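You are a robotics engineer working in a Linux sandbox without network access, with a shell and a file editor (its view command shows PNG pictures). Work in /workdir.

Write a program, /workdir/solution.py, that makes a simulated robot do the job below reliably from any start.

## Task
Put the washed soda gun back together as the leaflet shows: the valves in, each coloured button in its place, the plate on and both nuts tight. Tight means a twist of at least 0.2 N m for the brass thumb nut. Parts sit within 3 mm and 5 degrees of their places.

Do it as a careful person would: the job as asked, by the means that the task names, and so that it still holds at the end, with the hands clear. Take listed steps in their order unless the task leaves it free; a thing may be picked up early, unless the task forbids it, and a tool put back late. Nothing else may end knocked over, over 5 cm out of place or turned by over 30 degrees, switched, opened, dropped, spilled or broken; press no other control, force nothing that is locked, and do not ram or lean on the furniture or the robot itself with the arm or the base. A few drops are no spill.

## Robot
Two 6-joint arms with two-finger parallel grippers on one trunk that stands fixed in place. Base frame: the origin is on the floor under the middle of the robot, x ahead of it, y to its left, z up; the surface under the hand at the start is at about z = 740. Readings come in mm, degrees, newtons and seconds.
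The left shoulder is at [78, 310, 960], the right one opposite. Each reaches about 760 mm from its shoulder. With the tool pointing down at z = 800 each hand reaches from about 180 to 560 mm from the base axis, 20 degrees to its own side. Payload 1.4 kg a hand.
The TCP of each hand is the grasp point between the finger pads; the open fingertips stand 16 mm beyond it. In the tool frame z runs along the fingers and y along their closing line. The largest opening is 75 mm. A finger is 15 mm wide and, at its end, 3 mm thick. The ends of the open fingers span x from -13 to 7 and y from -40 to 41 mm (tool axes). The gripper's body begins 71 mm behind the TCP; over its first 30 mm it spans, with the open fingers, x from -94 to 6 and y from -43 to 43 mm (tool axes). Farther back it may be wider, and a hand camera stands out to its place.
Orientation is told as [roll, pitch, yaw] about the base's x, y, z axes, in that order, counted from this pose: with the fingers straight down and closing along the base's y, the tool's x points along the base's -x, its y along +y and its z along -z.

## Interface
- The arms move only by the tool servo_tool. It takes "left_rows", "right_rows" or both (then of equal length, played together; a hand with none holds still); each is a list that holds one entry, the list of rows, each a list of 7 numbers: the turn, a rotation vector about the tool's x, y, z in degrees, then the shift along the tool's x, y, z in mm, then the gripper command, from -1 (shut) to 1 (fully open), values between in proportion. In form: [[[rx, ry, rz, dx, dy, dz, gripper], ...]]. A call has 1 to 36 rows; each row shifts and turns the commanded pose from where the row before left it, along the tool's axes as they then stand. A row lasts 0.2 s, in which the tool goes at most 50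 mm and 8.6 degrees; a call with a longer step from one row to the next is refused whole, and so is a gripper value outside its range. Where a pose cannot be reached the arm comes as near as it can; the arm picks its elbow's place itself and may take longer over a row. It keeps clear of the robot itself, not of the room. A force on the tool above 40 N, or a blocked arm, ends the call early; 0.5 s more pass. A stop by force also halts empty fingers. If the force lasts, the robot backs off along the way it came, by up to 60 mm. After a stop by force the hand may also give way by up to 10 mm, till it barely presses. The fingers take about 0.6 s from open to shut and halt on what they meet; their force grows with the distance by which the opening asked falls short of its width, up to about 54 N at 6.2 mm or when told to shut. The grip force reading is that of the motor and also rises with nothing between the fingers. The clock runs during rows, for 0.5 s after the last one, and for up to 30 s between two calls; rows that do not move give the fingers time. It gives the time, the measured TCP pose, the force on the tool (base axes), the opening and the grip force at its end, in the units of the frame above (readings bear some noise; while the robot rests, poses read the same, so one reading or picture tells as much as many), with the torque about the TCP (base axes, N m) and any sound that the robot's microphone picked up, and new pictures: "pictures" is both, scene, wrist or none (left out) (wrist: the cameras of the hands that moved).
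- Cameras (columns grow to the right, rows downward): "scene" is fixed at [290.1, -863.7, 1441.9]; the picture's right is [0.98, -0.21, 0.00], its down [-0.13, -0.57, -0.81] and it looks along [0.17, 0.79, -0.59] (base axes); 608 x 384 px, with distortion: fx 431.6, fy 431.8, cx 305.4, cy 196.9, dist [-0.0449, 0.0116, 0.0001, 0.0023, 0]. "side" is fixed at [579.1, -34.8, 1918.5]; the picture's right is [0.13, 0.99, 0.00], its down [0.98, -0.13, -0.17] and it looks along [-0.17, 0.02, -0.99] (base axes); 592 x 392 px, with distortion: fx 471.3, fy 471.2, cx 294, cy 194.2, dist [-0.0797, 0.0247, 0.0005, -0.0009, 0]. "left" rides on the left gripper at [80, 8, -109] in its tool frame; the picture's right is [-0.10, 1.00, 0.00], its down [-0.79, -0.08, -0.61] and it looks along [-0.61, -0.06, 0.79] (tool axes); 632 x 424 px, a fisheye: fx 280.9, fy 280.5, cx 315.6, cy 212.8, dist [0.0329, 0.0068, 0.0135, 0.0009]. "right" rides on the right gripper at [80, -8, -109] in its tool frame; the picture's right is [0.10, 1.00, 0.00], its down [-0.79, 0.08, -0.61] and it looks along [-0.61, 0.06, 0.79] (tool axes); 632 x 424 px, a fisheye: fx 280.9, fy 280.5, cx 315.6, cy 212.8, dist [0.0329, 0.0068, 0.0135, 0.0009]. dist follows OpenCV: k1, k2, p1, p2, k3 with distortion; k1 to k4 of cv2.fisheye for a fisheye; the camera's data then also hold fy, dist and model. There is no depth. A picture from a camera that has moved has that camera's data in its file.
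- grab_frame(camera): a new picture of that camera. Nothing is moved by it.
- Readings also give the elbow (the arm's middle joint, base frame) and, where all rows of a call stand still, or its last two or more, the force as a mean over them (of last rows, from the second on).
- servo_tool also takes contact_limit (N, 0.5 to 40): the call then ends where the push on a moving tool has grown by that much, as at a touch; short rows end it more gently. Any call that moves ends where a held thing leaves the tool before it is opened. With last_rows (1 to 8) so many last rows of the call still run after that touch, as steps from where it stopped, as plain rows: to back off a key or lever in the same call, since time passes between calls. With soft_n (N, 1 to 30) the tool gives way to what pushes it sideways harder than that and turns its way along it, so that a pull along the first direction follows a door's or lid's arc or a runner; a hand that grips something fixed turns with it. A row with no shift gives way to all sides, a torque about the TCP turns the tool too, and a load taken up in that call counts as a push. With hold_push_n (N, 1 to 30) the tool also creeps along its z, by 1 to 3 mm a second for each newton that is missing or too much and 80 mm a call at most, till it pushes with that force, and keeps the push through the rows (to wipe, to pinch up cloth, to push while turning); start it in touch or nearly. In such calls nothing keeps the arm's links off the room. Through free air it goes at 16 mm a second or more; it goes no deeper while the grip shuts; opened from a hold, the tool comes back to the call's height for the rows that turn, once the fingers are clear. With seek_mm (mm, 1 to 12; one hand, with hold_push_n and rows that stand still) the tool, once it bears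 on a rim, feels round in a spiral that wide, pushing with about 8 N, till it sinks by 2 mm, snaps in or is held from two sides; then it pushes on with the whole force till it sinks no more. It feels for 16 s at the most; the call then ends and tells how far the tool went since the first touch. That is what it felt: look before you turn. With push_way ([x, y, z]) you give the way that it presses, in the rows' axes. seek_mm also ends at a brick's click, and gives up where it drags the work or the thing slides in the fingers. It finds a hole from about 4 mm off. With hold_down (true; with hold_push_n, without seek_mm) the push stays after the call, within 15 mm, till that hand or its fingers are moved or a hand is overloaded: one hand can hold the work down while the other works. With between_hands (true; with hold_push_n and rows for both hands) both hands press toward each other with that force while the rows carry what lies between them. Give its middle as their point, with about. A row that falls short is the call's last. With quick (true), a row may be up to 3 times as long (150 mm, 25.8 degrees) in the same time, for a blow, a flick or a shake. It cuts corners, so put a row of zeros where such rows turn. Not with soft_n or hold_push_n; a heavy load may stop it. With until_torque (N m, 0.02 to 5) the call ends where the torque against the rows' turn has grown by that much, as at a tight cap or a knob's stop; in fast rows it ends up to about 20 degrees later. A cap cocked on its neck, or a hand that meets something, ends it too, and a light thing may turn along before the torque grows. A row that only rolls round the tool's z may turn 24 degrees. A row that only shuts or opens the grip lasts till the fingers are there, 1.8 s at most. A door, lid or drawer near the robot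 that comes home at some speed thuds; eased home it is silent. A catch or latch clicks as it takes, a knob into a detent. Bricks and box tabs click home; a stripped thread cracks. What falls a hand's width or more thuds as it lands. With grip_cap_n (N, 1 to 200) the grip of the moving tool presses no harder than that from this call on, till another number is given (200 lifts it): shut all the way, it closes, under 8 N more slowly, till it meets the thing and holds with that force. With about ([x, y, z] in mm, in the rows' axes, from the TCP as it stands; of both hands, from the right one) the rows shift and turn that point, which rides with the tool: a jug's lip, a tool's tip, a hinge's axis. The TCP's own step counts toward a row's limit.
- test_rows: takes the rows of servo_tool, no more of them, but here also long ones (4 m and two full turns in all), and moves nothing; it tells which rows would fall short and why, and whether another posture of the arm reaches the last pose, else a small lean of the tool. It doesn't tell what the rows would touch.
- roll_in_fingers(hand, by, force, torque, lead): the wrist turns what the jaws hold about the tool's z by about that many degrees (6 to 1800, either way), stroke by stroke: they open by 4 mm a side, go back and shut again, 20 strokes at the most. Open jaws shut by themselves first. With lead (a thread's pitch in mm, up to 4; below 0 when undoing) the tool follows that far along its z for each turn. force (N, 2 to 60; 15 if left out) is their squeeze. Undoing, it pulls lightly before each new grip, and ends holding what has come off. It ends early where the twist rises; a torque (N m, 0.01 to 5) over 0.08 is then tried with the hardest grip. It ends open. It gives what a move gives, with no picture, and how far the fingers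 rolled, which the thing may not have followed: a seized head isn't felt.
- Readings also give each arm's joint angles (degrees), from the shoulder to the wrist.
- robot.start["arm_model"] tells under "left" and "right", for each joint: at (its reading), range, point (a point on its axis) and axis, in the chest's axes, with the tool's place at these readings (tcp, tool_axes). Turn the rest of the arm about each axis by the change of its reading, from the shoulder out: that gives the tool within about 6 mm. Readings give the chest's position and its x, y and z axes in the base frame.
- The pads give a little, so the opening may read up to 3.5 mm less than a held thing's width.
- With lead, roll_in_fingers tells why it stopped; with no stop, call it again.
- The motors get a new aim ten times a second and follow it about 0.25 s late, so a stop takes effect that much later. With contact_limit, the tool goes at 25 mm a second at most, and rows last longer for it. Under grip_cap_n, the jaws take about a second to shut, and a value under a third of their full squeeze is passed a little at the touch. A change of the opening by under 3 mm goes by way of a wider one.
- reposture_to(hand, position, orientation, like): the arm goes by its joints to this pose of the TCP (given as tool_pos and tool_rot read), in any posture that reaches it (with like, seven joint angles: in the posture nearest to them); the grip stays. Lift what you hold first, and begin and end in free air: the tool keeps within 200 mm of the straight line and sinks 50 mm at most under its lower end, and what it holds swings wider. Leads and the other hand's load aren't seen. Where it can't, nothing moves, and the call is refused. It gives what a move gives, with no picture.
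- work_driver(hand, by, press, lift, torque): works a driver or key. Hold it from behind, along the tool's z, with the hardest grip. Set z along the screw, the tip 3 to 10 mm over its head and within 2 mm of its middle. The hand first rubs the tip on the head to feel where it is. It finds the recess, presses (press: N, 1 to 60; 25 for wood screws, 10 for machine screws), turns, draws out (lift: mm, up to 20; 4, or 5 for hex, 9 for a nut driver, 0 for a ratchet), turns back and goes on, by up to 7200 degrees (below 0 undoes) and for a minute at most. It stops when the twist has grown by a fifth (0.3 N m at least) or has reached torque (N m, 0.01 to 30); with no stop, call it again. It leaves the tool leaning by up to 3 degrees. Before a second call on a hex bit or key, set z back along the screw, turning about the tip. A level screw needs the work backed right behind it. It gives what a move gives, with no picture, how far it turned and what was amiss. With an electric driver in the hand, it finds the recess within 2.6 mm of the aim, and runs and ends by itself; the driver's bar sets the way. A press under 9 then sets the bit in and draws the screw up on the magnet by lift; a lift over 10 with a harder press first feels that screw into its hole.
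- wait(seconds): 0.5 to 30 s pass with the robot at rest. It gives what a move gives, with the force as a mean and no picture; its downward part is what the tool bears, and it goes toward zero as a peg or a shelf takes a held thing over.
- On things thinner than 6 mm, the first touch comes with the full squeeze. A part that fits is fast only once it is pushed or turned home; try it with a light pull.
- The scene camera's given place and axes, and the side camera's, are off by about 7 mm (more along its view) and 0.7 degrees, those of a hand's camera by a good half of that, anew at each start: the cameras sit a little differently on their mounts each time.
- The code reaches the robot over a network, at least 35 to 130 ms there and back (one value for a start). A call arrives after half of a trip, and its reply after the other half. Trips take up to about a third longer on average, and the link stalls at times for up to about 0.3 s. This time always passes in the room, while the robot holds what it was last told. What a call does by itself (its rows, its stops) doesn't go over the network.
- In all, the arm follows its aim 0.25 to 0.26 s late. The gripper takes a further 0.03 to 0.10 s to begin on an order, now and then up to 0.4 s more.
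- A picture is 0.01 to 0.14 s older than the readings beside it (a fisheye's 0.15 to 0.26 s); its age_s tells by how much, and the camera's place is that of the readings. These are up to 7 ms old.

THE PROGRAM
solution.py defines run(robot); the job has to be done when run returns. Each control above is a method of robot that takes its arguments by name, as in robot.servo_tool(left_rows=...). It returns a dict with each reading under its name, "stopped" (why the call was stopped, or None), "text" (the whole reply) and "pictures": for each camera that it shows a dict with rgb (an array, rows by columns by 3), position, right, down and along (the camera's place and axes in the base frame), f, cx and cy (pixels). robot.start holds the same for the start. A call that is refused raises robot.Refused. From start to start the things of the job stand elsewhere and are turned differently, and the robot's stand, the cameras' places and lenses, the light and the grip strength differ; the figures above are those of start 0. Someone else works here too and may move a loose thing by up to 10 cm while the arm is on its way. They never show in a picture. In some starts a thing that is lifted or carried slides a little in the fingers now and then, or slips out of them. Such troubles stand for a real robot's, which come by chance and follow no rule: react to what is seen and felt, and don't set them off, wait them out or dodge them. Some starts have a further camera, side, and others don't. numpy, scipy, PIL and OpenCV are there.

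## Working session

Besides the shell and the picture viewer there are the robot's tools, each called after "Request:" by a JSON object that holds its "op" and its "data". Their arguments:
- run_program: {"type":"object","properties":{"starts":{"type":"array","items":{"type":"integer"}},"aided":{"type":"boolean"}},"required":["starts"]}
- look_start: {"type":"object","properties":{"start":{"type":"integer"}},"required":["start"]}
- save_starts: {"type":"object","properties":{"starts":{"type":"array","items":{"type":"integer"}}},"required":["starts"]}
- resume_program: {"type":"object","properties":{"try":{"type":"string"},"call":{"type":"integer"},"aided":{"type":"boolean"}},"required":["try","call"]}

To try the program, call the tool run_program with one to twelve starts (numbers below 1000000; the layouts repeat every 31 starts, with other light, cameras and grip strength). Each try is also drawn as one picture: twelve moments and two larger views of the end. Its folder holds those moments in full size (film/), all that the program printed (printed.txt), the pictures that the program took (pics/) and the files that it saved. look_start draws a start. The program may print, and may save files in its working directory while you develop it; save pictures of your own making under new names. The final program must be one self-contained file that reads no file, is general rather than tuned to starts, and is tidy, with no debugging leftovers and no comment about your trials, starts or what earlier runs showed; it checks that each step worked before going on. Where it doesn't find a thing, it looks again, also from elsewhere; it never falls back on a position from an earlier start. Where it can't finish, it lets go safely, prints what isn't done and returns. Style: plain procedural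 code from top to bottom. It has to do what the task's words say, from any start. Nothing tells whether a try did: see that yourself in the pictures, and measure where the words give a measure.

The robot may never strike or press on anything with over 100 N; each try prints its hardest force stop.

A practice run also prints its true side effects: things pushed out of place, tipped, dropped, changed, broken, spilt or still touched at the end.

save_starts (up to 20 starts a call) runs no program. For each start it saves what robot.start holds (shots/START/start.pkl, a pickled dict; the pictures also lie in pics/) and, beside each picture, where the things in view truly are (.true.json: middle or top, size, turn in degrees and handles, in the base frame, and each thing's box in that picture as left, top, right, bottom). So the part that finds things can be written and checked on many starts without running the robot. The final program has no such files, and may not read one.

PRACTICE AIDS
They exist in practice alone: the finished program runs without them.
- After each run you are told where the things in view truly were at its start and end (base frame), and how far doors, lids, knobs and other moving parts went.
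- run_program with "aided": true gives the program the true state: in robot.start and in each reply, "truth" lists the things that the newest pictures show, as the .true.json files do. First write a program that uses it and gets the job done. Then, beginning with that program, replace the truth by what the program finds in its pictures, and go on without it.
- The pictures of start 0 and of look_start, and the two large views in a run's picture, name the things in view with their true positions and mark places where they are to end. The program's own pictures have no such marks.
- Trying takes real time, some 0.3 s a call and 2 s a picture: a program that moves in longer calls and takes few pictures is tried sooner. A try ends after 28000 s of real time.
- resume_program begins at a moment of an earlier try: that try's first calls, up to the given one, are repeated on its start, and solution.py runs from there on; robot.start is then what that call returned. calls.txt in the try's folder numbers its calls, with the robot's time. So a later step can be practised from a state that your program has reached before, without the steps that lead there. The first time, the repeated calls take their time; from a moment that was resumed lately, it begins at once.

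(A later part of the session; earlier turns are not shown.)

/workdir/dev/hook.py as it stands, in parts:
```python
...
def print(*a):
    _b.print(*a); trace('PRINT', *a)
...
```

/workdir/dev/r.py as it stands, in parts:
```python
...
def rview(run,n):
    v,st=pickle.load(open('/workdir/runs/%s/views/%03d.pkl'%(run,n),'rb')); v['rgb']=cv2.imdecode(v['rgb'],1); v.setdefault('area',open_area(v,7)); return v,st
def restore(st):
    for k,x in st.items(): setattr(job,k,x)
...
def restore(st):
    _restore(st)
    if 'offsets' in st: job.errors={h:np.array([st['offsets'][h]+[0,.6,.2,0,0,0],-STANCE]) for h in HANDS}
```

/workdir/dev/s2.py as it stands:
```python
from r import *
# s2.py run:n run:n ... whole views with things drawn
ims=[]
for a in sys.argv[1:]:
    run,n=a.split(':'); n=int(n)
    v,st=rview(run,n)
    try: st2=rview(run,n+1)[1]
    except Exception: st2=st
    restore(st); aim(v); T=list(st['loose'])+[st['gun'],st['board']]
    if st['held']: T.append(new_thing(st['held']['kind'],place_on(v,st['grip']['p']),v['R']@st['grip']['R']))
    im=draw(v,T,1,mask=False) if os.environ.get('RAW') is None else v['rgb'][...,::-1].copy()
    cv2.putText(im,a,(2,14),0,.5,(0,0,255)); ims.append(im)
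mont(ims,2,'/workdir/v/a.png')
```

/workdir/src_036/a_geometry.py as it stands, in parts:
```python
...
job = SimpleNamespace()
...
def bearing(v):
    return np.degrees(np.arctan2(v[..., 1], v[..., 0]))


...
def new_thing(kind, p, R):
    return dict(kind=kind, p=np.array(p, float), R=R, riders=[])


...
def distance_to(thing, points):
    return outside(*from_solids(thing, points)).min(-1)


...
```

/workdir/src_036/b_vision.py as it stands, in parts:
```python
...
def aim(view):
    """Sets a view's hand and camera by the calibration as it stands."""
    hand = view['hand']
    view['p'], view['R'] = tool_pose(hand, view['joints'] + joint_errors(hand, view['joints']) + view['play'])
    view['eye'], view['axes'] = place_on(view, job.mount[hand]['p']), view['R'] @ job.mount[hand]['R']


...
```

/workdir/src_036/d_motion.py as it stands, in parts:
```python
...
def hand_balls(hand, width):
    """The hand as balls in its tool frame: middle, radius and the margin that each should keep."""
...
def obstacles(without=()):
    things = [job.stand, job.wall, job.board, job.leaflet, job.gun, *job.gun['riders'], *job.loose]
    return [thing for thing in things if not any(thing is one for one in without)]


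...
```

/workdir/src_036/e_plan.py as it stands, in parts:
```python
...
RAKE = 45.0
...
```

```bash
cd /workdir/dev; cat > g2.py <<'EOF'
from r import *
for run,ns in (('036_start105',(145,149,150,151,193,196,197)),('037_start105',range(1,30))):
    for n in ns:
        try: v,st=rview(run,n)
        except Exception: break
        print(run,n,[(t['name'][:3],t['centre'],t.get('tilt')) for t in v['truth'] if t['name'][:3] in('red','ora','gre','but')])
EOF
python g2.py | cut -c1-220; rm -f ../v/a.png; RAW=1 python s2.py 036_start105:197 037_start105:$(ls ../runs/037_start105/views | tail -1 | cut -c1-3)
```

```text
036_start105 145 [('gre', [399.0, -8.0, 847.0], 0), ('red', [427.0, -9.0, 847.0], 0), ('ora', [456.0, -8.0, 847.0], 0), ('but', [350.0, 155.0, 761.0], 0)]
036_start105 149 [('gre', [399.0, -8.0, 847.0], 0), ('red', [427.0, -9.0, 847.0], 0), ('ora', [456.0, -8.0, 847.0], 0), ('but', [429.0, 62.0, 891.0], 1)]
036_start105 150 [('gre', [399.0, -8.0, 847.0], 0), ('red', [427.0, -9.0, 847.0], 0), ('ora', [456.0, -8.0, 847.0], 0), ('but', [425.0, 5.0, 869.0], 1)]
036_start105 151 [('gre', [399.0, -8.0, 847.0], 0), ('red', [427.0, -9.0, 847.0], 0), ('ora', [456.0, -8.0, 847.0], 0), ('but', [429.0, 5.0, 863.0], 0)]
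036_start105 193 [('gre', [399.0, -8.0, 847.0], 0), ('red', [427.0, -9.0, 847.0], 0), ('ora', [456.0, -8.0, 847.0], 0), ('but', [429.0, 5.0, 863.0], 0)]
036_start105 196 [('gre', [399.0, -8.0, 847.0], 0), ('red', [427.0, -9.0, 847.0], 0), ('ora', [456.0, -8.0, 847.0], 0), ('but', [399.0, 442.0, 742.0], 0)]
036_start105 197 [('gre', [399.0, -8.0, 847.0], 0), ('red', [427.0, -9.0, 847.0], 0), ('ora', [456.0, -8.0, 847.0], 0), ('but', [399.0, 442.0, 742.0], 0)]
037_start105 1 [('gre', [401.0, -6.0, 851.0], 32), ('red', [438.0, 2.0, 847.0], 96), ('ora', [466.0, 1.0, 847.0], 95), ('but', [429.0, 5.0, 863.0], 1)]
037_start105 2 [('gre', [399.0, -7.0, 851.0], 27), ('red', [442.0, 2.0, 847.0], 95), ('ora', [468.0, 3.0, 848.0], 90), ('but', [428.0, 3.0, 860.0], 1)]
037_start105 3 [('gre', [399.0, -8.0, 851.0], 27), ('red', [442.0, 2.0, 847.0], 95), ('ora', [468.0, 3.0, 847.0], 95), ('but', [428.0, 5.0, 863.0], 0)]
037_start105 4 [('gre', [399.0, -11.0, 847.0], 0), ('red', [442.0, 3.0, 847.0], 95), ('ora', [469.0, 3.0, 848.0], 91), ('but', [428.0, 3.0, 860.0], 1)]
037_start105 5 [('gre', [399.0, -11.0, 847.0], 0), ('red', [442.0, 3.0, 847.0], 95), ('ora', [469.0, 3.0, 847.0], 95), ('but', [428.0, 6.0, 863.0], 1)]
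037_start105 6 [('gre', [399.0, -11.0, 847.0], 0), ('red', [443.0, 4.0, 847.0], 95), ('ora', [470.0, 5.0, 848.0], 90), ('but', [428.0, 3.0, 860.0], 1)]
037_start105 7 [('gre', [399.0, -11.0, 847.0], 0), ('red', [443.0, 4.0, 847.0], 95), ('ora', [470.0, 5.0, 847.0], 95), ('but', [429.0, 6.0, 863.0], 0)]
037_start105 8 [('gre', [399.0, -11.0, 847.0], 0), ('red', [443.0, 4.0, 847.0], 94), ('ora', [471.0, 5.0, 847.0], 95), ('but', [427.0, 3.0, 860.0], 0)]
037_start105 9 [('gre', [399.0, -11.0, 847.0], 0), ('red', [443.0, 4.0, 847.0], 95), ('ora', [471.0, 5.0, 847.0], 95), ('but', [423.0, 5.0, 863.0], 0)]
037_start105 10 [('gre', [399.0, -11.0, 847.0], 0), ('red', [443.0, 4.0, 847.0], 95), ('ora', [471.0, 5.0, 847.0], 91), ('but', [428.0, 3.0, 860.0], 1)]
037_start105 11 [('gre', [399.0, -11.0, 847.0], 0), ('red', [443.0, 4.0, 847.0], 95), ('ora', [471.0, 6.0, 847.0], 95), ('but', [427.0, 8.0, 863.0], 0)]
037_start105 12 [('gre', [399.0, -11.0, 847.0], 0), ('red', [443.0, 4.0, 847.0], 91), ('ora', [471.0, 6.0, 847.0], 95), ('but', [427.0, 3.0, 860.0], 1)]
037_start105 13 [('gre', [399.0, -11.0, 847.0], 0), ('red', [443.0, 4.0, 847.0], 95), ('ora', [471.0, 6.0, 847.0], 95), ('but', [424.0, 2.0, 863.0], 0)]
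037_start105 14 [('gre', [399.0, -11.0, 847.0], 0), ('red', [443.0, 4.0, 847.0], 95), ('ora', [473.0, 6.0, 848.0], 90), ('but', [428.0, 3.0, 860.0], 2)]
037_start105 15 [('gre', [399.0, -11.0, 847.0], 0), ('red', [443.0, 4.0, 847.0], 95), ('ora', [472.0, 8.0, 847.0], 95), ('but', [428.0, 5.0, 862.0], 1)]
037_start105 16 [('gre', [399.0, -11.0, 847.0], 0), ('red', [443.0, 5.0, 847.0], 95), ('ora', [472.0, 8.0, 847.0], 95), ('but', [428.0, 3.0, 860.0], 0)]
037_start105 17 [('gre', [399.0, -11.0, 847.0], 0), ('red', [443.0, 5.0, 847.0], 95), ('ora', [472.0, 8.0, 847.0], 95), ('but', [429.0, 6.0, 863.0], 0)]
037_start105 18 [('gre', [399.0, -11.0, 847.0], 0), ('red', [443.0, 5.0, 847.0], 95), ('ora', [473.0, 11.0, 847.0], 93), ('but', [428.0, 3.0, 861.0], 1)]
037_start105 19 [('gre', [399.0, -11.0, 847.0], 0), ('red', [443.0, 5.0, 847.0], 95), ('ora', [473.0, 11.0, 847.0], 95), ('but', [426.0, 7.0, 863.0], 0)]
037_start105 20 [('gre', [399.0, -11.0, 847.0], 0), ('red', [443.0, 4.0, 847.0], 95), ('ora', [474.0, 12.0, 848.0], 91), ('but', [428.0, 3.0, 860.0], 1)]
037_start105 21 [('gre', [399.0, -11.0, 847.0], 0), ('red', [443.0, 4.0, 847.0], 95), ('ora', [475.0, 13.0, 847.0], 95), ('but', [425.0, 4.0, 863.0], 1)]
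037_start105 22 [('gre', [399.0, -11.0, 847.0], 0), ('red', [443.0, 4.0, 847.0], 95), ('ora', [476.0, 14.0, 847.0], 91), ('but', [428.0, 3.0, 860.0], 1)]
037_start105 23 [('gre', [399.0, -11.0, 847.0], 0), ('red', [443.0, 4.0, 847.0], 95), ('ora', [476.0, 15.0, 847.0], 95), ('but', [429.0, 2.0, 884.0], 1)]
```

View /workdir/runs/037_start105/film.png

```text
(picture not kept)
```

```bash
cd /workdir; grep -E 'TRIAL|WR' runs/037_start105/log.txt | awk '/TRIAL/{printf "\n%s: ", $3; next} {gsub(/[\[\]]/," "); printf "%s ", $7}'; echo; sed -n 225,251p src/a_geometry.py; for s in 101 124 129; do echo == $s; grep -v ' spot ' runs/036_start$s/log.txt | grep -B7 'PRINT.*: ' | grep -v 'view\|lower miss' | cut -c1-230 | head -42; done
```

```text
0: -0.58 -0.56 -0.72 -0.54 -0.31 -0.29 -2.73 -3.64 -3.49 -3.49 -3.33 -3.23 -3.15 -3.53 -3.37 -3.27 -3.1 -3.08 
1: -1.01 -3.28 -3.38 -3.67 -3.15 -3.15 -3.56 -3.73 -3.79 -3.37 -3.4 -3.4 -3.44 -3.53 -3.65 -3.25 -3.39 -3.38 
2: -0.71 -3. -3.22 -3.2 -3.5 -3.38 -3.14 -3.36 -3.38 -3.4 -3.53 -3.53 -3.24 -3.22 -3.16 -3.07 -2.81 -2.99 
3: -0.68 -0.81 -0.88 -0.57 -1.17 -3.76 -3.86 -3.84 -3.71 -4. 
4: -0.9 -0.39 -0.78 -0.65 -0.94 -0.87 -0.82 -0.74 -0.33 -1.17 -0.65 -0.89 -0.83 -1.17 -3.42 -3.33 -3.25 -3.13 
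5: -0.68 -3.63 -3.93 -3.82 -3.62 -3.62 -3.68 -3.36 -4.12 -4.13 
6: -0.79 -0.59 -0.27 -0.27 -0.65 -0.65 -0.94 -0.73 -0.23 -0.57 -0.66 -3.3 -3.43 -3.52 -3.26 -3.66 -3.39 -3.2 
7: -0.29 -2.48 -2.58 -2.45 -2.65 -2.43 -2.43 -2.71 -2.91 -3.07 -2.71 -2.59 -2.45 -2.6 -2.67 -2.65 -2.66 -2.46 
8: -0.38 -0.06 -0.33 0.03 -0.56 -1.92 -3.35 -3.05 -3.29 -3.08 -2.81 -3. -3.2 -3.01 -2.37 -2.16 -2.49 -2.39 
9: -0.08 -1.25 -2.95 -3.04 -3.66 -3.55 -3.12 -3.32 -3.06 -3.38 -3.2 -3. -3.12 -3.01 -3.15 -2.85 -2.97 -2.66 
10: -0.56 -1.08 -2.99 -3.68 -3.47 -3.47 -3.84 -3.34 -3.38 -3.17 -3.2 -3.59 -2.84 -3.03 -3.26 -3.53 -3.37 -3.07 
    middle, span = -start / way, half / np.abs(way)
    enter, leave = np.maximum((middle - span).max(-1), 0), np.minimum((middle + span).min(-1), 1)
    point, solid = crossed = np.nonzero(enter < leave)
    within = enter[crossed] + (leave - enter)[crossed] * np.array([[0.1], [0.5], [0.9]])
    hidden = np.zeros(len(points), bool)
    hidden[point[outside(solids[solid], start[crossed] + within[..., None] * way[point, 0]).min(0) < -0.3]] = True
    if thing['kind'] == 'plate':
        faces = start + (middle[..., 2:] + np.multiply.outer([-1, 1], span[..., 2:])) * way
        hidden &= length((faces - PORTS)[..., :2]).max(0).min(1) > 8
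    return hidden


def ground_at(points):
    """Height of the table, or of the highest known face, under these points."""
    ground = np.full(points.shape[:-1], TABLE)
    for thing in (job.board, job.plate, job.gun):
        solids, local = from_solids(thing, points)
        top = points[..., 2:] - local[..., 2] + (solids[:, 3] - solids[:, 2]) / 2
        under = (outside(solids, local * [1, 1, 0]) < 0) & (top < points[..., 2:])
        ground = np.maximum(ground, (top * under).max(-1))
    return ground


def resting_height(kind, axis):
    """How high the middle of a small part with this axis is over its lowest point."""
    solids = SOLIDS[kind]
    return (solids[:, 4:5] * length(axis[:2]) - solids[:, 2:4] * axis[2]).max()
== 101
662/114   . 258 r 7 [ 379.4 -390.8  828.3] off [ 0.5 -0.6 -5.5] F [1.3, -0.8, -0.3] Mz 0.03 w 30.7 
662/114 sight button [ 371.29 -388.15  748.47] moved [-14.22  -6.66  -0.03] tilt 0.0 0.32 reverse 0.23 ('brown ', [377.0, -388.0, 749.0], 'tilt', 95, 'yaw', 108.0)
662/115 FIT brown_button [ 371.29 -388.15  748.47] right -17.48 15.0 0.08
668/115   . 259 r 21 [ 372.2 -388.2  807.7] off [ 2.3 -0.5  3.6] F [-2.4, 0.2, 1.3] Mz -0.02 w 28.7 
668/115 sight button [ 367.08 -387.39  748.49] moved [-4.21  0.77  0.02] tilt 0.0 0.22 reverse 0.24 ('brown ', [377.0, -388.0, 749.0], 'tilt', 95, 'yaw', 108.0)
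668/115 PRINT brown button: a button is not where it was
--
755/133   . 285 r 9 [ 375.9 -388.5  775.3] off [ 0.1  1.6 17.1] F [-2.4, 2.9, 7.2] Mz -0.17 w 18.0 
758/133   . 286 r 12 [ 380.1 -393.2  774.1] off [ 1.8  1.  31.8] F [-2.3, 0.0, 13.7] Mz -0.3 w 18.0 
759/133   . 287 r 2 [ 378.  -392.3  777.3] off [-2.1  0.9  3.2] F [-0.6, 0.1, 1.3] Mz 0.02 w 30.7 
761/133   . 288 r 7 [ 376.3 -391.7  811.8] off [-0.4 -0.5 -5.5] F [0.2, -1.1, -1.3] Mz -0.02 w 30.7 
761/133 sight button [ 366.76 -379.81  748.51] moved [-15.33   2.95   0.01] tilt 0.0 0.24 reverse 0.28 ('brown ', [370.0, -380.0, 749.0], 'tilt', 95, 'yaw', 70.0)
761/133 PRINT brown button: a button has not stayed as it was set down
--
822/151   . 301 r 16 [ 356.9 -376.4  802.1] off [ 2.5 -0.2  1.7] F [-1.0, 0.5, 1.5] Mz -0.03 w 28.9 
822/152 sight button [ 364.25 -383.34  748.15] moved [ 0.43 -2.9  -1.14] tilt 92.71 0.75 reverse 0.28 ('brown ', [370.0, -380.0, 749.0], 'tilt', 95, 'yaw', 70.0)
824/152   . 302 r 9 [ 353.2 -381.2  757.1] off [1.1 0.8 7.1] F [-4.9, 0.4, 10.0] Mz 0.07 w 28.5 
827/152   . 303 r 9 [ 354.1 -378.8  757.5] off [1.4 2.7 6.8] F [-1.7, -0.3, 0.1] Mz 0.0 w 28.5 stopped in row 9 (right hand): the force on the tool passed its limit at 40 N (the readings are from after the stop); the commanded pos
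828/152   . 304 r 0 [ 354.1 -378.6  757.4] off [-4.9 -0.1 -3.4] F [-0.5, -0.2, 1.0] Mz 0.03 w 28.5 take command ('stops so far', '1, the hardest at 40 N')
828/152 PRINT brown button: stopped in row 9 (right hand): the force on the tool passed its limit at 40 N (the readings are from after the stop); the commanded pose is now the measured one
--
936/172   . 336 r 3 [ 389.6 -392.4  762.4] off [-0.8  0.4  0.2] F [1.0, -0.4, -0.7] Mz 0.01 w 29.4  ('stops so far', '1, the hardest at 40 N')
936/173 sight button [ 395.23 -392.73  748.36] moved [ 3.52 -1.13 -0.06] tilt 0.0 0.0 reverse -0.04 ('brown ', [402.0, -390.0, 749.0], 'tilt', 95, 'yaw', 52.0)
936/173 take miss [0.73 1.12 1.62]
936/173   . 337 r 1 [ 389.6 -391.7  762.4] off [-1.1 -0.3  0.2] F [0.6, -0.7, -0.3] Mz 0.05 w 29.4  ('stops so far', '1, the hardest at 40 N')
938/173   . 338 r 2 [ 389.7 -391.3  762.4] off [-1.   0.   0.2] F [0.1, -0.4, -1.3] Mz 0.01 w 22.6  ('stops so far', '1, the hardest at 40 N')
938/173 PRINT brown button: the fingers did not shut on the thing as they should
== 124
494/111   . 184 l 9 [ 434.5 -210.2  792.9] off [ 3.7 -0.1 10.5] F [1.0, -0.2, 1.8] Mz 0.0 w 12.2 
497/111   . 185 l 12 [ 435.1 -210.   783.3] off [  8.6 -10.8  24.1] F [0.9, -0.4, 3.0] Mz -0.01 w 12.2 
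498/111   . 186 l 2 [ 436.3 -210.1  784.1] off [ 1.2 -0.1  0.8] F [0.2, -0.7, -0.6] Mz 0.01 w 26.3 
500/111   . 187 l 7 [ 436.6 -209.8  817.8] off [ -1.8   3.1 -14.2] F [-0.3, 0.4, -1.5] Mz 0.03 w 26.3 
500/111 sight valve [ 450.56 -223.87  763.43] moved [ 9.66 -4.57  0.01] tilt 0.0 0.04 reverse -0.04 ('gun va', [419.0, -188.0, 756.0], 'tilt', 82, 'yaw', 95.0)
500/111 PRINT valve 6: a valve has not stayed as it was set down
--
550/127   . 200 r 10 [ 406.2 -182.7  767.7] off [1.5 2.4 2.8] F [-1.0, -1.0, 1.9] Mz 0.01 w 28.6 
551/127   . 201 r 3 [ 406.3 -181.9  768. ] off [0.1 0.8 0.3] F [0.0, 0.0, 0.1] Mz 0.01 w 28.6 
551/128 sight valve [ 418.74 -199.21  754.45] moved [-1.78 -8.02  0.02] tilt 84.26 0.0 reverse 0.0 ('gun va', [419.0, -188.0, 756.0], 'tilt', 82, 'yaw', 95.0)
551/128 take miss [ 0.3  -0.35  0.17]
553/128   . 202 r 2 [ 407.5 -182.   768.3] off [1.3 0.8 0.6] F [-0.3, 0.3, 1.0] Mz -0.01 w 0.0 
553/128 PRINT valve 6: the fingers did not shut on the thing as they should
--
845/170   . 315 l 3 [304.4 -29.8 793.4] off [-0.2 -0.8  1.8] F [-0.7, -0.8, 1.2] Mz 0.03 w 28.5 
845/170 sight button [306.83 -25.83 757.84] moved [ 0.34  0.16 -0.  ] tilt 0.03 0.56 reverse 0.25 ('green ', [300.0, -24.0, 758.0], 'tilt', 0, 'yaw', 55.0)
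845/170 take miss [  1.16   3.39 -19.89]
846/170   . 316 l 1 [301.4 -27.4 793.1] off [-2.  -1.4  1.6] F [-2.4, -0.4, 2.3] Mz 0.08 w 28.6 
848/170   . 317 l 2 [291.1 -27.2 796.3] off [-12.3  -1.1   4.8] F [-3.7, -0.6, 3.9] Mz 0.06 w 0.0 
848/170 PRINT green button: the fingers did not shut on the thing as they should
== 129
522/128 seated 0.66 ('gun va', [451.0, -85.0, 834.0], 'tilt', 0, 'yaw', 11.0) ('soda g', [463.0, -92.0, 805.0], 'tilt', 0, 'yaw', -123.0)
522/128 STEP blue button
522/129 FIT blue_button [ 414.65 -316.35  758.5 ] right -1.29 20.0 0.08
527/129   . 195 l 19 [ 302.9  389.3 1021. ] off [ 2.9  1.  -2. ] F [1.1, 0.4, 1.2] Mz 0.02 w 22.5 
530/129   . 196 r 12 [ 416.1 -316.7  818.7] off [ 3.8 -0.4  4.4] F [-0.1, -0.6, 0.7] Mz -0.01 w 29.7 
530/129 sight button [ 400.21 -327.4   758.5 ] moved [-14.45 -11.05  -0.  ] tilt 0.01 -0.27 reverse -0.29 ('red gu', [345.0, -312.0, 758.0], 'tilt', 0, 'yaw', 50.0)
530/129 PRINT blue button: a button is not where it was
--
627/148   . 230 l 11 [637.8  44.  759.6] off [3.1 1.7 8.5] F [-5.2, 0.9, 0.6] Mz 0.02 w 33.7 
628/148   . 231 l 3 [637.7  44.8 759.4] off [-0.   0.8 -0.2] F [1.7, -0.4, 0.2] Mz 0.01 w 33.7 
628/149 sight button [640.36  42.48 748.71] moved [-0.3   0.61  0.12] tilt 96.17 0.43 reverse 0.43 ('brown ', [626.0, 41.0, 749.0], 'tilt', 95, 'yaw', -102.0)
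628/149 take miss [-0.5   0.71  0.97]
630/149   . 232 l 2 [643.5  42.6 763.8] off [ 5.7 -1.5  4.3] F [0.1, -0.7, 0.1] Mz 0.0 w 0.4 
630/149 PRINT brown button: the fingers did not shut on the thing as they should
```

```bash
cd /workdir; grep -v ' spot ' runs/036_start124/log.txt | awk -F/ '$1>=795 && $1<=846' | grep -v 'view' | cut -c1-250 | head -24;  grep -v ' spot ' runs/036_start101/log.txt | awk -F/ '$1>=630 && $1<=760' | grep -v 'view\| \. \|look round' | cut -c1-220 | head -40
```

```text
796/168   . 294 r 19 [ 294.3 -410.7 1022.7] off [ 2.7  0.  -0.9] F [1.9, -1.2, 0.7] Mz -0.02 w 21.8 
801/169   . 295 l 18 [305.3 -28.9 818.5] off [-0.3 -2.9  4.4] F [-0.5, 0.7, 0.6] Mz -0.01 w 28.6 
801/169 sight button [306.7  -25.8  758.34] moved [-0.12 -0.42 -0.1 ] tilt 0.01 0.75 reverse 0.33 ('green ', [300.0, -24.0, 758.0], 'tilt', 0, 'yaw', 55.0)
804/169   . 296 l 9 [303.7 -32.3 788.1] off [ 1.3 -7.7 20.7] F [-2.9, 0.0, 8.1] Mz 0.05 w 28.6 
804/169 lower miss [  1.79   5.9  -14.12] had [ 0.53  0.39 -0.9 ]
806/169   . 297 l 9 [303.7 -32.  788.1] off [ 0.7 -8.8 22.1] F [-2.7, -0.3, 8.7] Mz 0.13 w 28.6 
806/169 lower miss [  1.79   5.6  -14.12] had [ 1.15  1.79 -2.3 ]
809/169   . 298 l 9 [304.1 -31.  789. ] off [ 0.5 -9.2 24.4] F [-3.2, 0.0, 9.7] Mz 0.1 w 28.6 
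809/169 lower miss [  1.4    4.61 -15.04] had [ 1.78  3.19 -3.7 ]
811/169   . 299 l 9 [304.  -30.3 789.9] off [-0.1 -9.9 26.6] F [-4.0, 0.1, 12.6] Mz 0.13 w 28.6 
811/169 lower miss [  1.5    3.9  -15.87] had [ 2.27  4.59 -5.1 ]
812/169   . 300 l 3 [302.4 -30.4 790.5] off [-1.6 -0.1  0.7] F [0.2, -1.3, 1.4] Mz 0.02 w 28.6 
812/169 sight button [306.28 -26.34 758.16] moved [-0.42 -0.54 -0.18] tilt 0.02 0.66 reverse 0.25 ('green ', [300.0, -24.0, 758.0], 'tilt', 0, 'yaw', 55.0)
812/169 take miss [  2.69   3.47 -16.73]
815/169   . 301 l 9 [303.8 -29.1 790.3] off [-0.4 -9.6 28.1] F [-3.8, -1.1, 11.9] Mz 0.14 w 28.6 
815/169 lower miss [  1.29   2.17 -16.45] had [ 2.79  5.96 -6.  ]
817/169   . 302 l 9 [303.4 -29.7 789.3] off [ -1.2 -10.2  27.2] F [-4.3, 0.5, 11.6] Mz 0.12 w 28.6 
817/169 lower miss [  1.67   2.77 -15.54] had [ 3.24  6.   -6.  ]
820/169   . 303 l 9 [304.2 -28.7 791.2] off [-1.  -9.2 29. ] F [-3.1, 1.3, 5.2] Mz 0.03 w 28.6 
820/169 lower miss [  0.88   1.78 -17.37] had [ 3.83  6.   -6.  ]
822/169   . 304 l 9 [304.3 -29.5 791.1] off [ -1.2 -10.   28.9] F [-4.3, -0.5, 13.5] Mz 0.16 w 28.7 
822/169 lower miss [  0.78   2.57 -17.26] had [ 4.14  6.   -6.  ]
823/169   . 305 l 3 [304.  -29.9 792.4] off [-0.3 -0.4  1.3] F [0.0, -0.9, 0.6] Mz 0.01 w 28.6 
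823/169 sight button [306.55 -25.73 758.01] moved [ 0.27  0.62 -0.16] tilt 0.02 0.62 reverse 0.23 ('green ', [300.0, -24.0, 758.0], 'tilt', 0, 'yaw', 55.0)
630/112 lower miss [ 0.12  0.15 -1.47] had [ 1.83 -0.27  0.98]
631/113 sight button [ 376.41 -383.44  748.08] moved [-0.53 -2.62 -0.3 ] tilt 94.63 0.72 reverse 0.25 ('brown ', [383.0, -380.0, 749.0], 'tilt', 98, 'yaw', 165.0)
631/113 take miss [ 1.44 -2.76 -1.81]
634/113 lower miss [0.61 0.31 1.09] had [ 1.87 -0.22  0.46]
635/113 sight button [ 376.38 -383.44  747.99] moved [-0.02 -0.58 -0.1 ] tilt 94.47 0.74 reverse 0.26 ('brown ', [383.0, -380.0, 749.0], 'tilt', 98, 'yaw', 165.0)
635/113 take miss [ 0.79 -0.4   0.81]
639/113 held scores 0.13 0.17 1.08 10.0
639/113 held [-0.71  0.46 14.3 ] axis [ 0.81 -0.   -0.58] moved [-0.45  0.46 -0.3 ] 0 at [ 378.2  -383.42  786.16] ('brown ', [385.0, -380.0, 787.0], 'tilt', 100, 'yaw', 168.0)
639/114 set down 4.64 [ 380.   -380.    750.87] 14.57
648/114 lower miss [ -0.7   -2.31 -23.03] had [ 2.08 -0.11  0.85]
651/114 lower miss [ -1.12  -0.25 -22.5 ] had [ 1.84 -0.92 -0.55]
653/114 lower miss [ -2.01   0.61 -23.09] had [ 1.45 -1.01 -1.95]
656/114 lower miss [ -2.09   0.23 -23.5 ] had [ 0.74 -0.79 -3.35]
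662/114 sight button [ 371.29 -388.15  748.47] moved [-14.22  -6.66  -0.03] tilt 0.0 0.32 reverse 0.23 ('brown ', [377.0, -388.0, 749.0], 'tilt', 95, 'yaw', 108.0)
662/115 FIT brown_button [ 371.29 -388.15  748.47] right -17.48 15.0 0.08
668/115 sight button [ 367.08 -387.39  748.49] moved [-4.21  0.77  0.02] tilt 0.0 0.22 reverse 0.24 ('brown ', [377.0, -388.0, 749.0], 'tilt', 95, 'yaw', 108.0)
668/115 PRINT brown button: a button is not where it was
682/121 fit gun [0.83 0.38 0.37 0.49 0.27 0.5  0.23 0.23 0.23 0.2  0.15 0.17 0.83 0.39 0.37 0.49 0.27 0.5  0.23 0.23 0.23 0.2  0.15 0.17] [470.66 -62.02 837.93] -132.67 ('soda g', [460.0, -81.0, 805.0], 'tilt', 0, 'yaw',
691/121 board moved [-1.    1.34 -0.03] [-0.01  0.   -0.13] 0.6 3
708/128 FOUND button [ 370.01 -390.99  749.09] tilt 94.36 -150.74 0.56 [ 0.52  0.34 -0.4 ]
708/129 gun cost 2.48 barred 0 options 0
708/129 STEP brown button
708/130 RELAY button [ 370.01 -390.99  749.09] 94.36 right 29.26 45.0 0 0.76
717/131 sight button [ 370.95 -391.84  747.84] moved [ 0.95 -0.85 -1.25] tilt 92.43 0.73 reverse 0.25 ('brown ', [377.0, -388.0, 749.0], 'tilt', 95, 'yaw', 108.0)
720/131 lower miss [2.02 0.98 2.59] had [ 0.01 -0.71 -4.75]
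722/131 lower miss [ 0.93 -0.1   2.57] had [ 0.72 -0.37 -3.85]
724/131 lower miss [ 0.94 -0.    2.56] had [ 1.04 -0.4  -2.95]
727/131 lower miss [ 0.63 -0.4   2.56] had [ 1.37 -0.4  -2.05]
728/131 sight button [ 373.15 -389.53  747.62] moved [ 2.2   2.32 -0.22] tilt 92.6 0.45 reverse 0.26 ('brown ', [378.0, -388.0, 749.0], 'tilt', 95, 'yaw', 107.0)
728/131 take miss [ 0.69 -0.23  2.13]
731/131 lower miss [-0.13 -0.63  1.71] had [ 1.59 -0.54 -1.15]
733/131 lower miss [-0.52  0.95  1.13] had [ 1.55 -0.76 -0.56]
735/131 sight button [ 373.14 -390.3   747.55] moved [ 1.72  0.33 -0.08] tilt 92.65 0.54 reverse 0.27 ('brown ', [378.0, -388.0, 749.0], 'tilt', 95, 'yaw', 107.0)
735/131 take miss [0.07 0.33 0.95]
738/131 held scores 0.15 0.21 0.9 10.0
738/131 held [-0.78  0.14 14.9 ] axis [ 0.73  0.   -0.68] moved [-0.27  0.14 -0.04] 0 at [ 374.96 -391.64  786.39] ('brown ', [380.0, -389.0, 787.0], 'tilt', 95, 'yaw', 106.0)
738/132 set down 3.84 [ 380.   -380.    749.76] 7.25
748/132 lower miss [ 1.53 -1.92 -7.38] had [ 1.37 -0.43 -0.16]
750/132 lower miss [ 0.32  0.15 -7.16] had [ 1.9  -1.1  -1.56]
753/132 lower miss [-0.88 -0.04 -6.96] had [ 2.02 -1.05 -2.96]
```

```bash
cd /workdir; grep -v ' spot ' runs/036_start101/log.txt | awk -F/ '($1>=639 && $1<=662) || ($1>=738 && $1<=761)' | cut -c1-200;  grep -v ' spot ' runs/036_start124/log.txt | awk -F/ '$1>=788 && $1<=813' | grep 'view\|FIT'; ls runs/036_start101/film | head -20
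```

```text
639/113   . 250 r 7 [ 378.2 -373.7  796.7] off [-3.7  0.  -4.4] F [0.8, -0.5, -0.9] Mz 0.0 w 19.0 
639/113   view 116
639/113 held scores 0.13 0.17 1.08 10.0
639/113 held [-0.71  0.46 14.3 ] axis [ 0.81 -0.   -0.58] moved [-0.45  0.46 -0.3 ] 0 at [ 378.2  -383.42  786.16] ('brown ', [385.0, -380.0, 787.0], 'tilt', 100, 'yaw', 168.0)
639/114 set down 4.64 [ 380.   -380.    750.87] 14.57
646/114   . 251 r 22 [ 378.7 -390.3  811.1] off [ 0.7 -1.9  3.8] F [-0.9, 0.6, 0.1] Mz 0.01 w 18.7 
646/114   view 117
648/114   . 252 r 10 [ 378.3 -388.7  788.4] off [ 2.5  1.1 26.8] F [-3.2, 0.9, 11.0] Mz -0.22 w 18.6 
648/114 lower miss [ -0.7   -2.31 -23.03] had [ 2.08 -0.11  0.85]
651/114   . 253 r 9 [ 378.7 -390.7  787.9] off [ 3.2 -0.1 27.7] F [-3.0, 0.8, 12.1] Mz -0.2 w 18.6 
651/114 lower miss [ -1.12  -0.25 -22.5 ] had [ 1.84 -0.92 -0.55]
653/114   . 254 r 9 [ 379.6 -391.6  788.5] off [ 4.5 -0.9 29.6] F [-1.6, 1.8, 11.7] Mz -0.11 w 18.6 
653/114 lower miss [ -2.01   0.61 -23.09] had [ 1.45 -1.01 -1.95]
656/114   . 255 r 9 [ 379.7 -391.2  788.9] off [ 5.3 -0.8 31.4] F [-3.8, 2.4, 12.2] Mz -0.17 w 18.7 
656/114 lower miss [ -2.09   0.23 -23.5 ] had [ 0.74 -0.79 -3.35]
659/114   . 256 r 12 [ 382.9 -392.8  788.4] off [ 7.6  0.5 47.5] F [-3.5, 2.1, 17.8] Mz -0.36 w 18.7 
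660/114   . 257 r 3 [ 380.5 -391.6  793.9] off [-2.4  1.2  5.4] F [-0.5, -0.1, 2.1] Mz -0.12 w 30.6 
662/114   . 258 r 7 [ 379.4 -390.8  828.3] off [ 0.5 -0.6 -5.5] F [1.3, -0.8, -0.3] Mz 0.03 w 30.7 
662/114   view 118
662/114 sight button [ 371.29 -388.15  748.47] moved [-14.22  -6.66  -0.03] tilt 0.0 0.32 reverse 0.23 ('brown ', [377.0, -388.0, 749.0], 'tilt', 95, 'yaw', 108.0)
662/115 FIT brown_button [ 371.29 -388.15  748.47] right -17.48 15.0 0.08
738/131   . 280 r 7 [ 365.4 -397.2  796.4] off [-2.4  2.1 -3. ] F [0.1, 0.4, -1.2] Mz -0.02 w 18.0 
738/131   view 130
738/131 held scores 0.15 0.21 0.9 10.0
738/131 held [-0.78  0.14 14.9 ] axis [ 0.73  0.   -0.68] moved [-0.27  0.14 -0.04] 0 at [ 374.96 -391.64  786.39] ('brown ', [380.0, -389.0, 787.0], 'tilt', 95, 'yaw', 106.0)
738/132 set down 3.84 [ 380.   -380.    749.76] 7.25
745/132   . 281 r 27 [ 379.4 -388.4  807.8] off [1.1 0.4 1.1] F [-2.2, 1.5, 1.0] Mz -0.03 w 18.0 
745/132   view 131
748/132   . 282 r 9 [ 376.5 -388.3  774.6] off [ 1.   1.2 12.2] F [-2.9, 3.4, 6.8] Mz -0.13 w 18.0 
748/132 lower miss [ 1.53 -1.92 -7.38] had [ 1.37 -0.43 -0.16]
750/132   . 283 r 9 [ 377.7 -390.4  774.3] off [ 1.7 -0.2 13.4] F [-2.7, 2.0, 6.2] Mz -0.11 w 18.0 
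750/132 lower miss [ 0.32  0.15 -7.16] had [ 1.9  -1.1  -1.56]
753/132   . 284 r 9 [ 378.9 -390.2  774.1] off [ 2.8 -0.1 14.6] F [-2.2, 1.8, 5.7] Mz -0.09 w 18.0 
753/132 lower miss [-0.88 -0.04 -6.96] had [ 2.02 -1.05 -2.96]
755/133   . 285 r 9 [ 375.9 -388.5  775.3] off [ 0.1  1.6 17.1] F [-2.4, 2.9, 7.2] Mz -0.17 w 18.0 
755/133 lower miss [ 2.15 -1.74 -8.07] had [ 1.71 -1.06 -4.36]
758/133   . 286 r 12 [ 380.1 -393.2  774.1] off [ 1.8  1.  31.8] F [-2.3, 0.0, 13.7] Mz -0.3 w 18.0 
759/133   . 287 r 2 [ 378.  -392.3  777.3] off [-2.1  0.9  3.2] F [-0.6, 0.1, 1.3] Mz 0.02 w 30.7 
761/133   . 288 r 7 [ 376.3 -391.7  811.8] off [-0.4 -0.5 -5.5] F [0.2, -1.1, -1.3] Mz -0.02 w 30.7 
761/133   view 132
761/133 sight button [ 366.76 -379.81  748.51] moved [-15.33   2.95   0.01] tilt 0.0 0.24 reverse 0.28 ('brown ', [370.0, -380.0, 749.0], 'tilt', 95, 'yaw', 70.0)
761/133 PRINT brown button: a button has not stayed as it was set down
788/167   view 153
791/167   view 154
791/168 FIT green_button [306.81 -25.38 758.44] left 386.82 15.0 1.8
801/169   view 155
812/169   view 156
00_0s.png
01_65s.png
02_134s.png
03_217s.png
04_307s.png
05_474s.png
06_659s.png
07_962s.png
08_1125s.png
09_1388s.png
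10_1620s.png
11_1914s.png
```

```bash
cd /workdir/dev; rm -f ../v/a.png; python s2.py 036_start101:117 036_start101:131 036_start124:156; python - <<'EOF'
from r import *
a=cv2.imread('/workdir/v/a.png'); b=cv2.imread('/workdir/runs/036_start101/film/06_659s.png'); print(a.shape,b.shape)
a[424:,632:]=cv2.resize(b,(632,424)); cv2.imwrite('/workdir/v/a.png',a)
for run,n,dz in (('036_start101',117,-23),('036_start101',131,-33),('036_start124',156,0)):
    v,st=rview(run,n); restore(st); aim(v); job.stand=new_thing('stand',900*Z,np.eye(3))
    balls=hand_balls(v['hand'],v['width']); P=v['p']+dz*Z+balls[:,:3]@v['R'].T
    print(run,n,v['p'],v['R'][:,2],v['R'][:,0], 'gun',job.gun['p'],bearing(job.gun['R'][:,0]))
    print(' floor',(P[:,2]-balls[:,3]-740).round()[-14:])
    for t in obstacles():
        d=distance_to(t,P)-balls[:,3]
        if d.min()<45: print('  ',t['kind'],t['p'],d.min().round(1),balls[d.argmin()])
EOF
```

```text
(848, 1264, 3) (400, 640, 3)
036_start101 117 [ 378.74 -390.33  811.1 ] [ 0.11  0.63 -0.77] [0.13 0.76 0.64] gun [471.58 -61.59 838.01] -132.6509371441638
 floor [ 49.  49.  50.  72.  72.  72.  95.  95.  95.  81. 112. 169. 144. 169.]
036_start101 131 [ 379.37 -388.42  807.79] [ 0.11  0.63 -0.77] [0.13 0.76 0.64] gun [470.66 -62.02 837.93] -132.67225424187401
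 floor [ 35.  35.  35.  58.  58.  58.  81.  81.  81.  66.  98. 155. 130. 156.]
036_start124 156 [302.36 -30.43 790.54] [ 0.24  0.09 -0.97] [-0.87 -0.42 -0.25] gun [429.35  96.96 838.51] -130.43271239337912
 floor [140. 139. 138. 130. 130. 129. 121. 120. 120. 147. 186. 258. 133. 118.]
   stand [  0.   0. 900.] 16.8 [  86.    8. -117.   24.   22.]
   board [429.8   64.08 749.97] 22.6 [ 6.6 17.  16.5  0.   1.5]
   gun [429.35  96.96 838.51] 9.3 [-30.16 -21.72 -10.     0.     9.45]
   button [306.7  -25.8  758.34] 8.3 [ 1.55 14.1  16.5   0.    1.5 ]
   button [290.78 -68.05 758.43] 19.9 [  6.6 -17.   16.5   0.    1.5]
```

View /workdir/v/a.png

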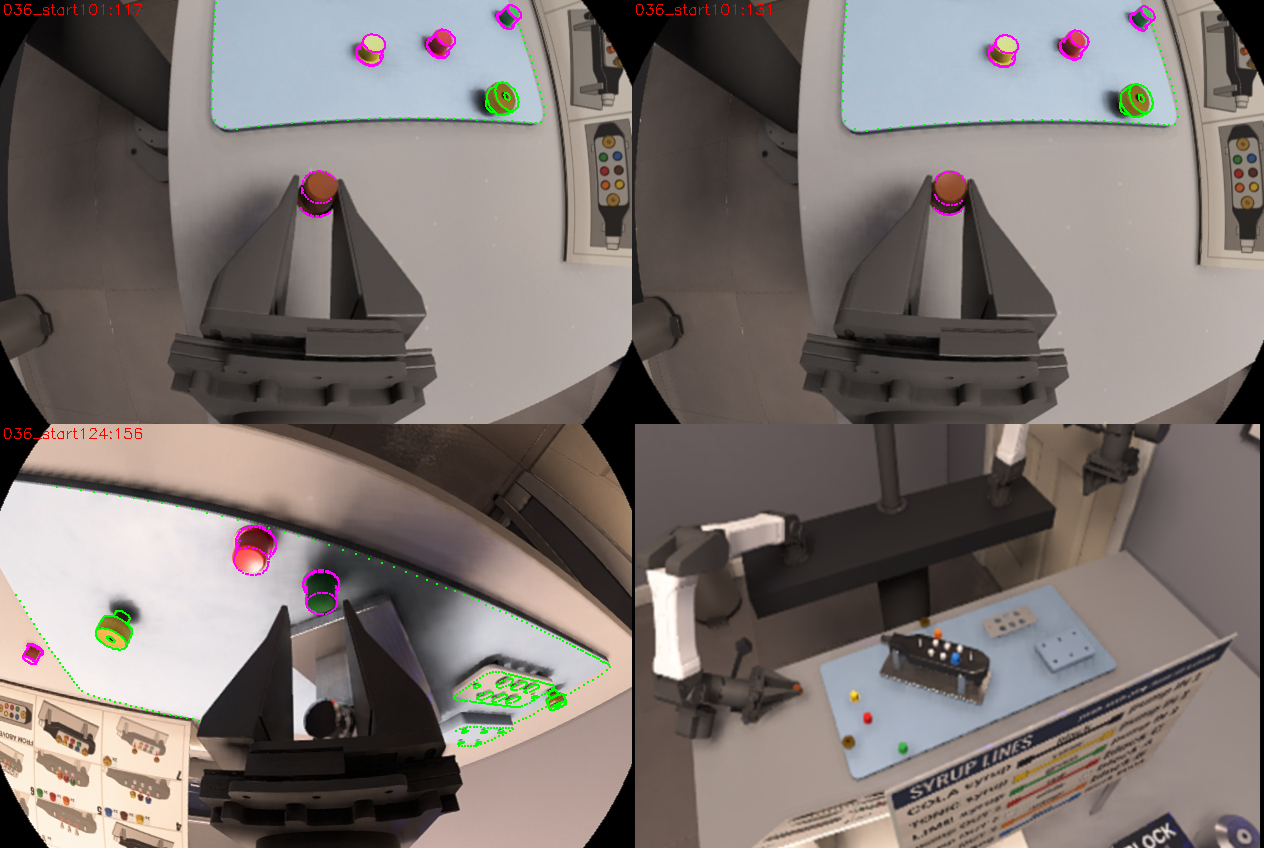

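```bash
cd /workdir/dev; cat > g4.py <<'EOF'
from r import *
import re
for d in sorted(glob.glob('/workdir/runs/03[3456]_*')):
    run=os.path.basename(d); n=0; last=None; what=''
    if not os.path.exists(d+'/log.txt'): continue
    for l in open(d+'/log.txt'):
        m=re.search(r'view (\d+)',l)
        if m: n=int(m[1])
        if re.search(r'FIT|RELAY|set down|RAKE|strokes|drag ',l): what=' '.join(l.split()[1:3])
        m=re.search(r'lower miss \[(.*?)\]',l)
        if '  . ' in l: prev=l
        if m:
            z=float(m[1].split()[2])
            v=None
            if (z<-5.5 or what.startswith('set down')) and n!=last:
                v,st=rview(run,n); restore(st); aim(v)
                lean=np.degrees(np.arctan2(-v['R'][2,0],-v['R'][2,2]))
                if z<-5.5 or lean<-30: print(run,n,what,'z',z,v['hand'],v['p'].round(),'lean %.0f'%lean,'J',v['joints'].round() if 'joints' in v else '',re.search(r'F \[.*?\] Mz \S+',prev)[0])
                last=n
EOF
python g4.py; python -c "
import cv2
b=cv2.imread('/workdir/runs/036_start101/film/06_659s.png'); cv2.imwrite('/workdir/v/a.png',cv2.resize(b[60:330,0:330],None,fx=3,fy=3,interpolation=cv2.INTER_CUBIC))"
```

```text
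033_start21 171 RELAY nut z -6.88 right [676. -69. 766.] lean 45 J [21. 81. 32. 26. -6.  2.] F [0.3, 0.2, 1.0] Mz 0.01
033_start4 55 set down z 2.27 right [ 397. -397.  806.] lean -40 J [-37.  49.  94.  59.  32.  56.] F [0.4, -0.8, 1.5] Mz 0.02
033_start4 61 set down z -16.74 right [ 379. -367.  809.] lean -40 J [-34.  43. 105.  53.  32.  59.] F [-3.2, 1.2, 8.5] Mz -0.26
034_start30 195 RELAY nut z -8.33 right [ 463. -259.  812.] lean -40 J [ 26.  42. 106.  34. -40. -92.] F [-2.0, -1.2, 2.6] Mz 0.0
034_start30 196 RELAY nut z -7.97 right [ 468. -257.  780.] lean -40 J [ 26.  46. 107.  26. -40. -93.] F [-2.7, -1.6, 4.1] Mz 0.0
034_start30 197 RELAY nut z -6.55 right [ 471. -258.  777.] lean -40 J [ 26.  47. 107.  24. -40. -93.] F [-2.7, -1.2, 3.6] Mz -0.01
034_start30 198 RELAY nut z -5.64 right [ 469. -258.  779.] lean -40 J [ 26.  46. 107.  25. -40. -93.] F [-2.2, -3.1, 3.4] Mz 0.0
034_start4 151 set down z 1.83 right [ 423. -297.  817.] lean -40 J [-19.  52.  87.  66.  31.  54.] F [-0.4, 0.3, 1.0] Mz -0.02
034_start52 258 set down z 0.33 right [ 398. -510.  814.] lean -35 J [-49.  51.  83.  61.  34.  62.] F [-0.8, 1.9, 0.3] Mz -0.01
034_start52 272 set down z -0.45 right [ 393. -509.  819.] lean -40 J [-51.  53.  82.  65.  38.  58.] F [-0.2, 0.1, 0.0] Mz 0.0
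035_start34 178 set down z 0.6 left [423. 378. 819.] lean -34 J [ 28.  56.  73.  75. -26. -48.] F [-0.8, 0.1, 0.7] Mz -0.01
035_start34 183 set down z -4.18 left [419. 370. 818.] lean -39 J [ 32.  47.  93.  58. -36. -65.] F [-2.5, -0.9, 4.9] Mz 0.1
035_start35 149 set down z 0.61 right [ 479. -244.  820.] lean -39 J [ 27.  54.  79.  60. -40. -68.] F [-0.7, -1.2, 1.9] Mz 0.0
035_start35 167 set down z -0.54 right [ 499. -289.  822.] lean -39 J [-16.  51.  86.  51.  37.  81.] F [-2.4, 1.8, 1.6] Mz -0.05
035_start41 217 set down z 1.32 right [ 379. -245.  813.] lean -39 J [-14.  42. 106.  51.  35.  57.] F [-2.1, 1.8, 0.4] Mz -0.02
035_start50 217 strokes right z -7.32 right [483. -23. 916.] lean 20 J [ 31.  59.  30.  79.  20. -67.] F [-1.3, 0.6, 0.9] Mz -0.03
035_start55 134 set down z 0.46 right [ 498. -249.  820.] lean -40 J [-12.  49.  88.  43.  42.  89.] F [0.0, 0.1, 1.0] Mz -0.02
035_start56 259 set down z -0.02 left [397. 311. 831.] lean -39 J [ 26.  37. 108.  48. -40. -74.] F [-0.2, -0.4, 0.8] Mz -0.02
035_start83 288 RELAY nut z -15.92 right [674. -70. 768.] lean 45 J [22. 80. 34. 26. -7.  3.] F [-5.2, -2.3, 3.0] Mz -0.04
036_start101 111 set down z -0.57 right [ 378. -396.  808.] lean -34 J [-37.  44. 100.  53.  31.  60.] F [0.1, 0.2, 1.3] Mz -0.01
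036_start101 117 set down z -23.03 right [ 379. -390.  811.] lean -39 J [-37.  46.  98.  57.  35.  58.] F [-3.2, 0.9, 11.0] Mz -0.22
036_start101 131 set down z -7.38 right [ 379. -388.  808.] lean -40 J [-37.  47.  98.  56.  35.  57.] F [-2.9, 3.4, 6.8] Mz -0.13
036_start101 151 set down z -6.72 right [ 378. -388.  808.] lean -39 J [-37.  47.  98.  56.  35.  58.] F [-2.9, 3.1, 5.1] Mz -0.12
036_start106 180 set down z -0.99 right [ 372. -450.  809.] lean -35 J [ -8.  51.  86.  67. -26. -40.] F [-0.3, 0.1, 1.0] Mz -0.03
036_start106 236 set down z 0.25 right [ 354. -466.  811.] lean -39 J [-53.  42. 106.  50.  35.  64.] F [0.1, 0.2, -0.8] Mz -0.01
036_start119 130 set down z 0.79 left [339. 494. 806.] lean -39 J [19. 63. 67. 84. 24. 32.] F [-1.0, 0.1, 0.3] Mz -0.04
036_start119 136 set down z 0.6 left [460. 371. 823.] lean -40 J [ 28.  54.  79.  62. -38. -66.] F [-1.2, -1.0, 0.8] Mz -0.04
036_start124 121 set down z -0.95 right [ 441. -232.  829.] lean -34 J [-8. 47. 88. 61. 32. 71.] F [-1.1, -0.1, 1.2] Mz 0.01
036_start124 155 FIT green_button z -14.12 left [305. -29. 819.] lean 15 J [-54.  36.  93.  48.  14. -80.] F [-2.9, 0.0, 8.1] Mz 0.05
036_start124 156 FIT green_button z -16.45 left [302. -30. 791.] lean 15 J [-54.  38.  96.  42.  14. -80.] F [-3.8, -1.1, 11.9] Mz 0.14
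036_start124 157 FIT green_button z -17.62 left [304. -30. 792.] lean 14 J [-54.  38.  96.  42.  14. -80.] F [-3.5, -1.9, 13.0] Mz 0.12
036_start124 158 FIT green_button z -18.49 left [304. -30. 793.] lean 15 J [-54.  38.  96.  42.  14. -80.] F [-5.6, 0.3, 13.8] Mz 0.13
036_start129 131 set down z 4.16 left [411. 256. 822.] lean -39 J [ 10.  57.  74.  79. -31. -44.] F [-1.5, -0.5, 0.0] Mz -0.01
036_start129 136 set down z -1.62 right [ 423. -334.  818.] lean -40 J [-24.  55.  79.  73.  30.  53.] F [-2.2, 0.7, 0.9] Mz 0.0
```

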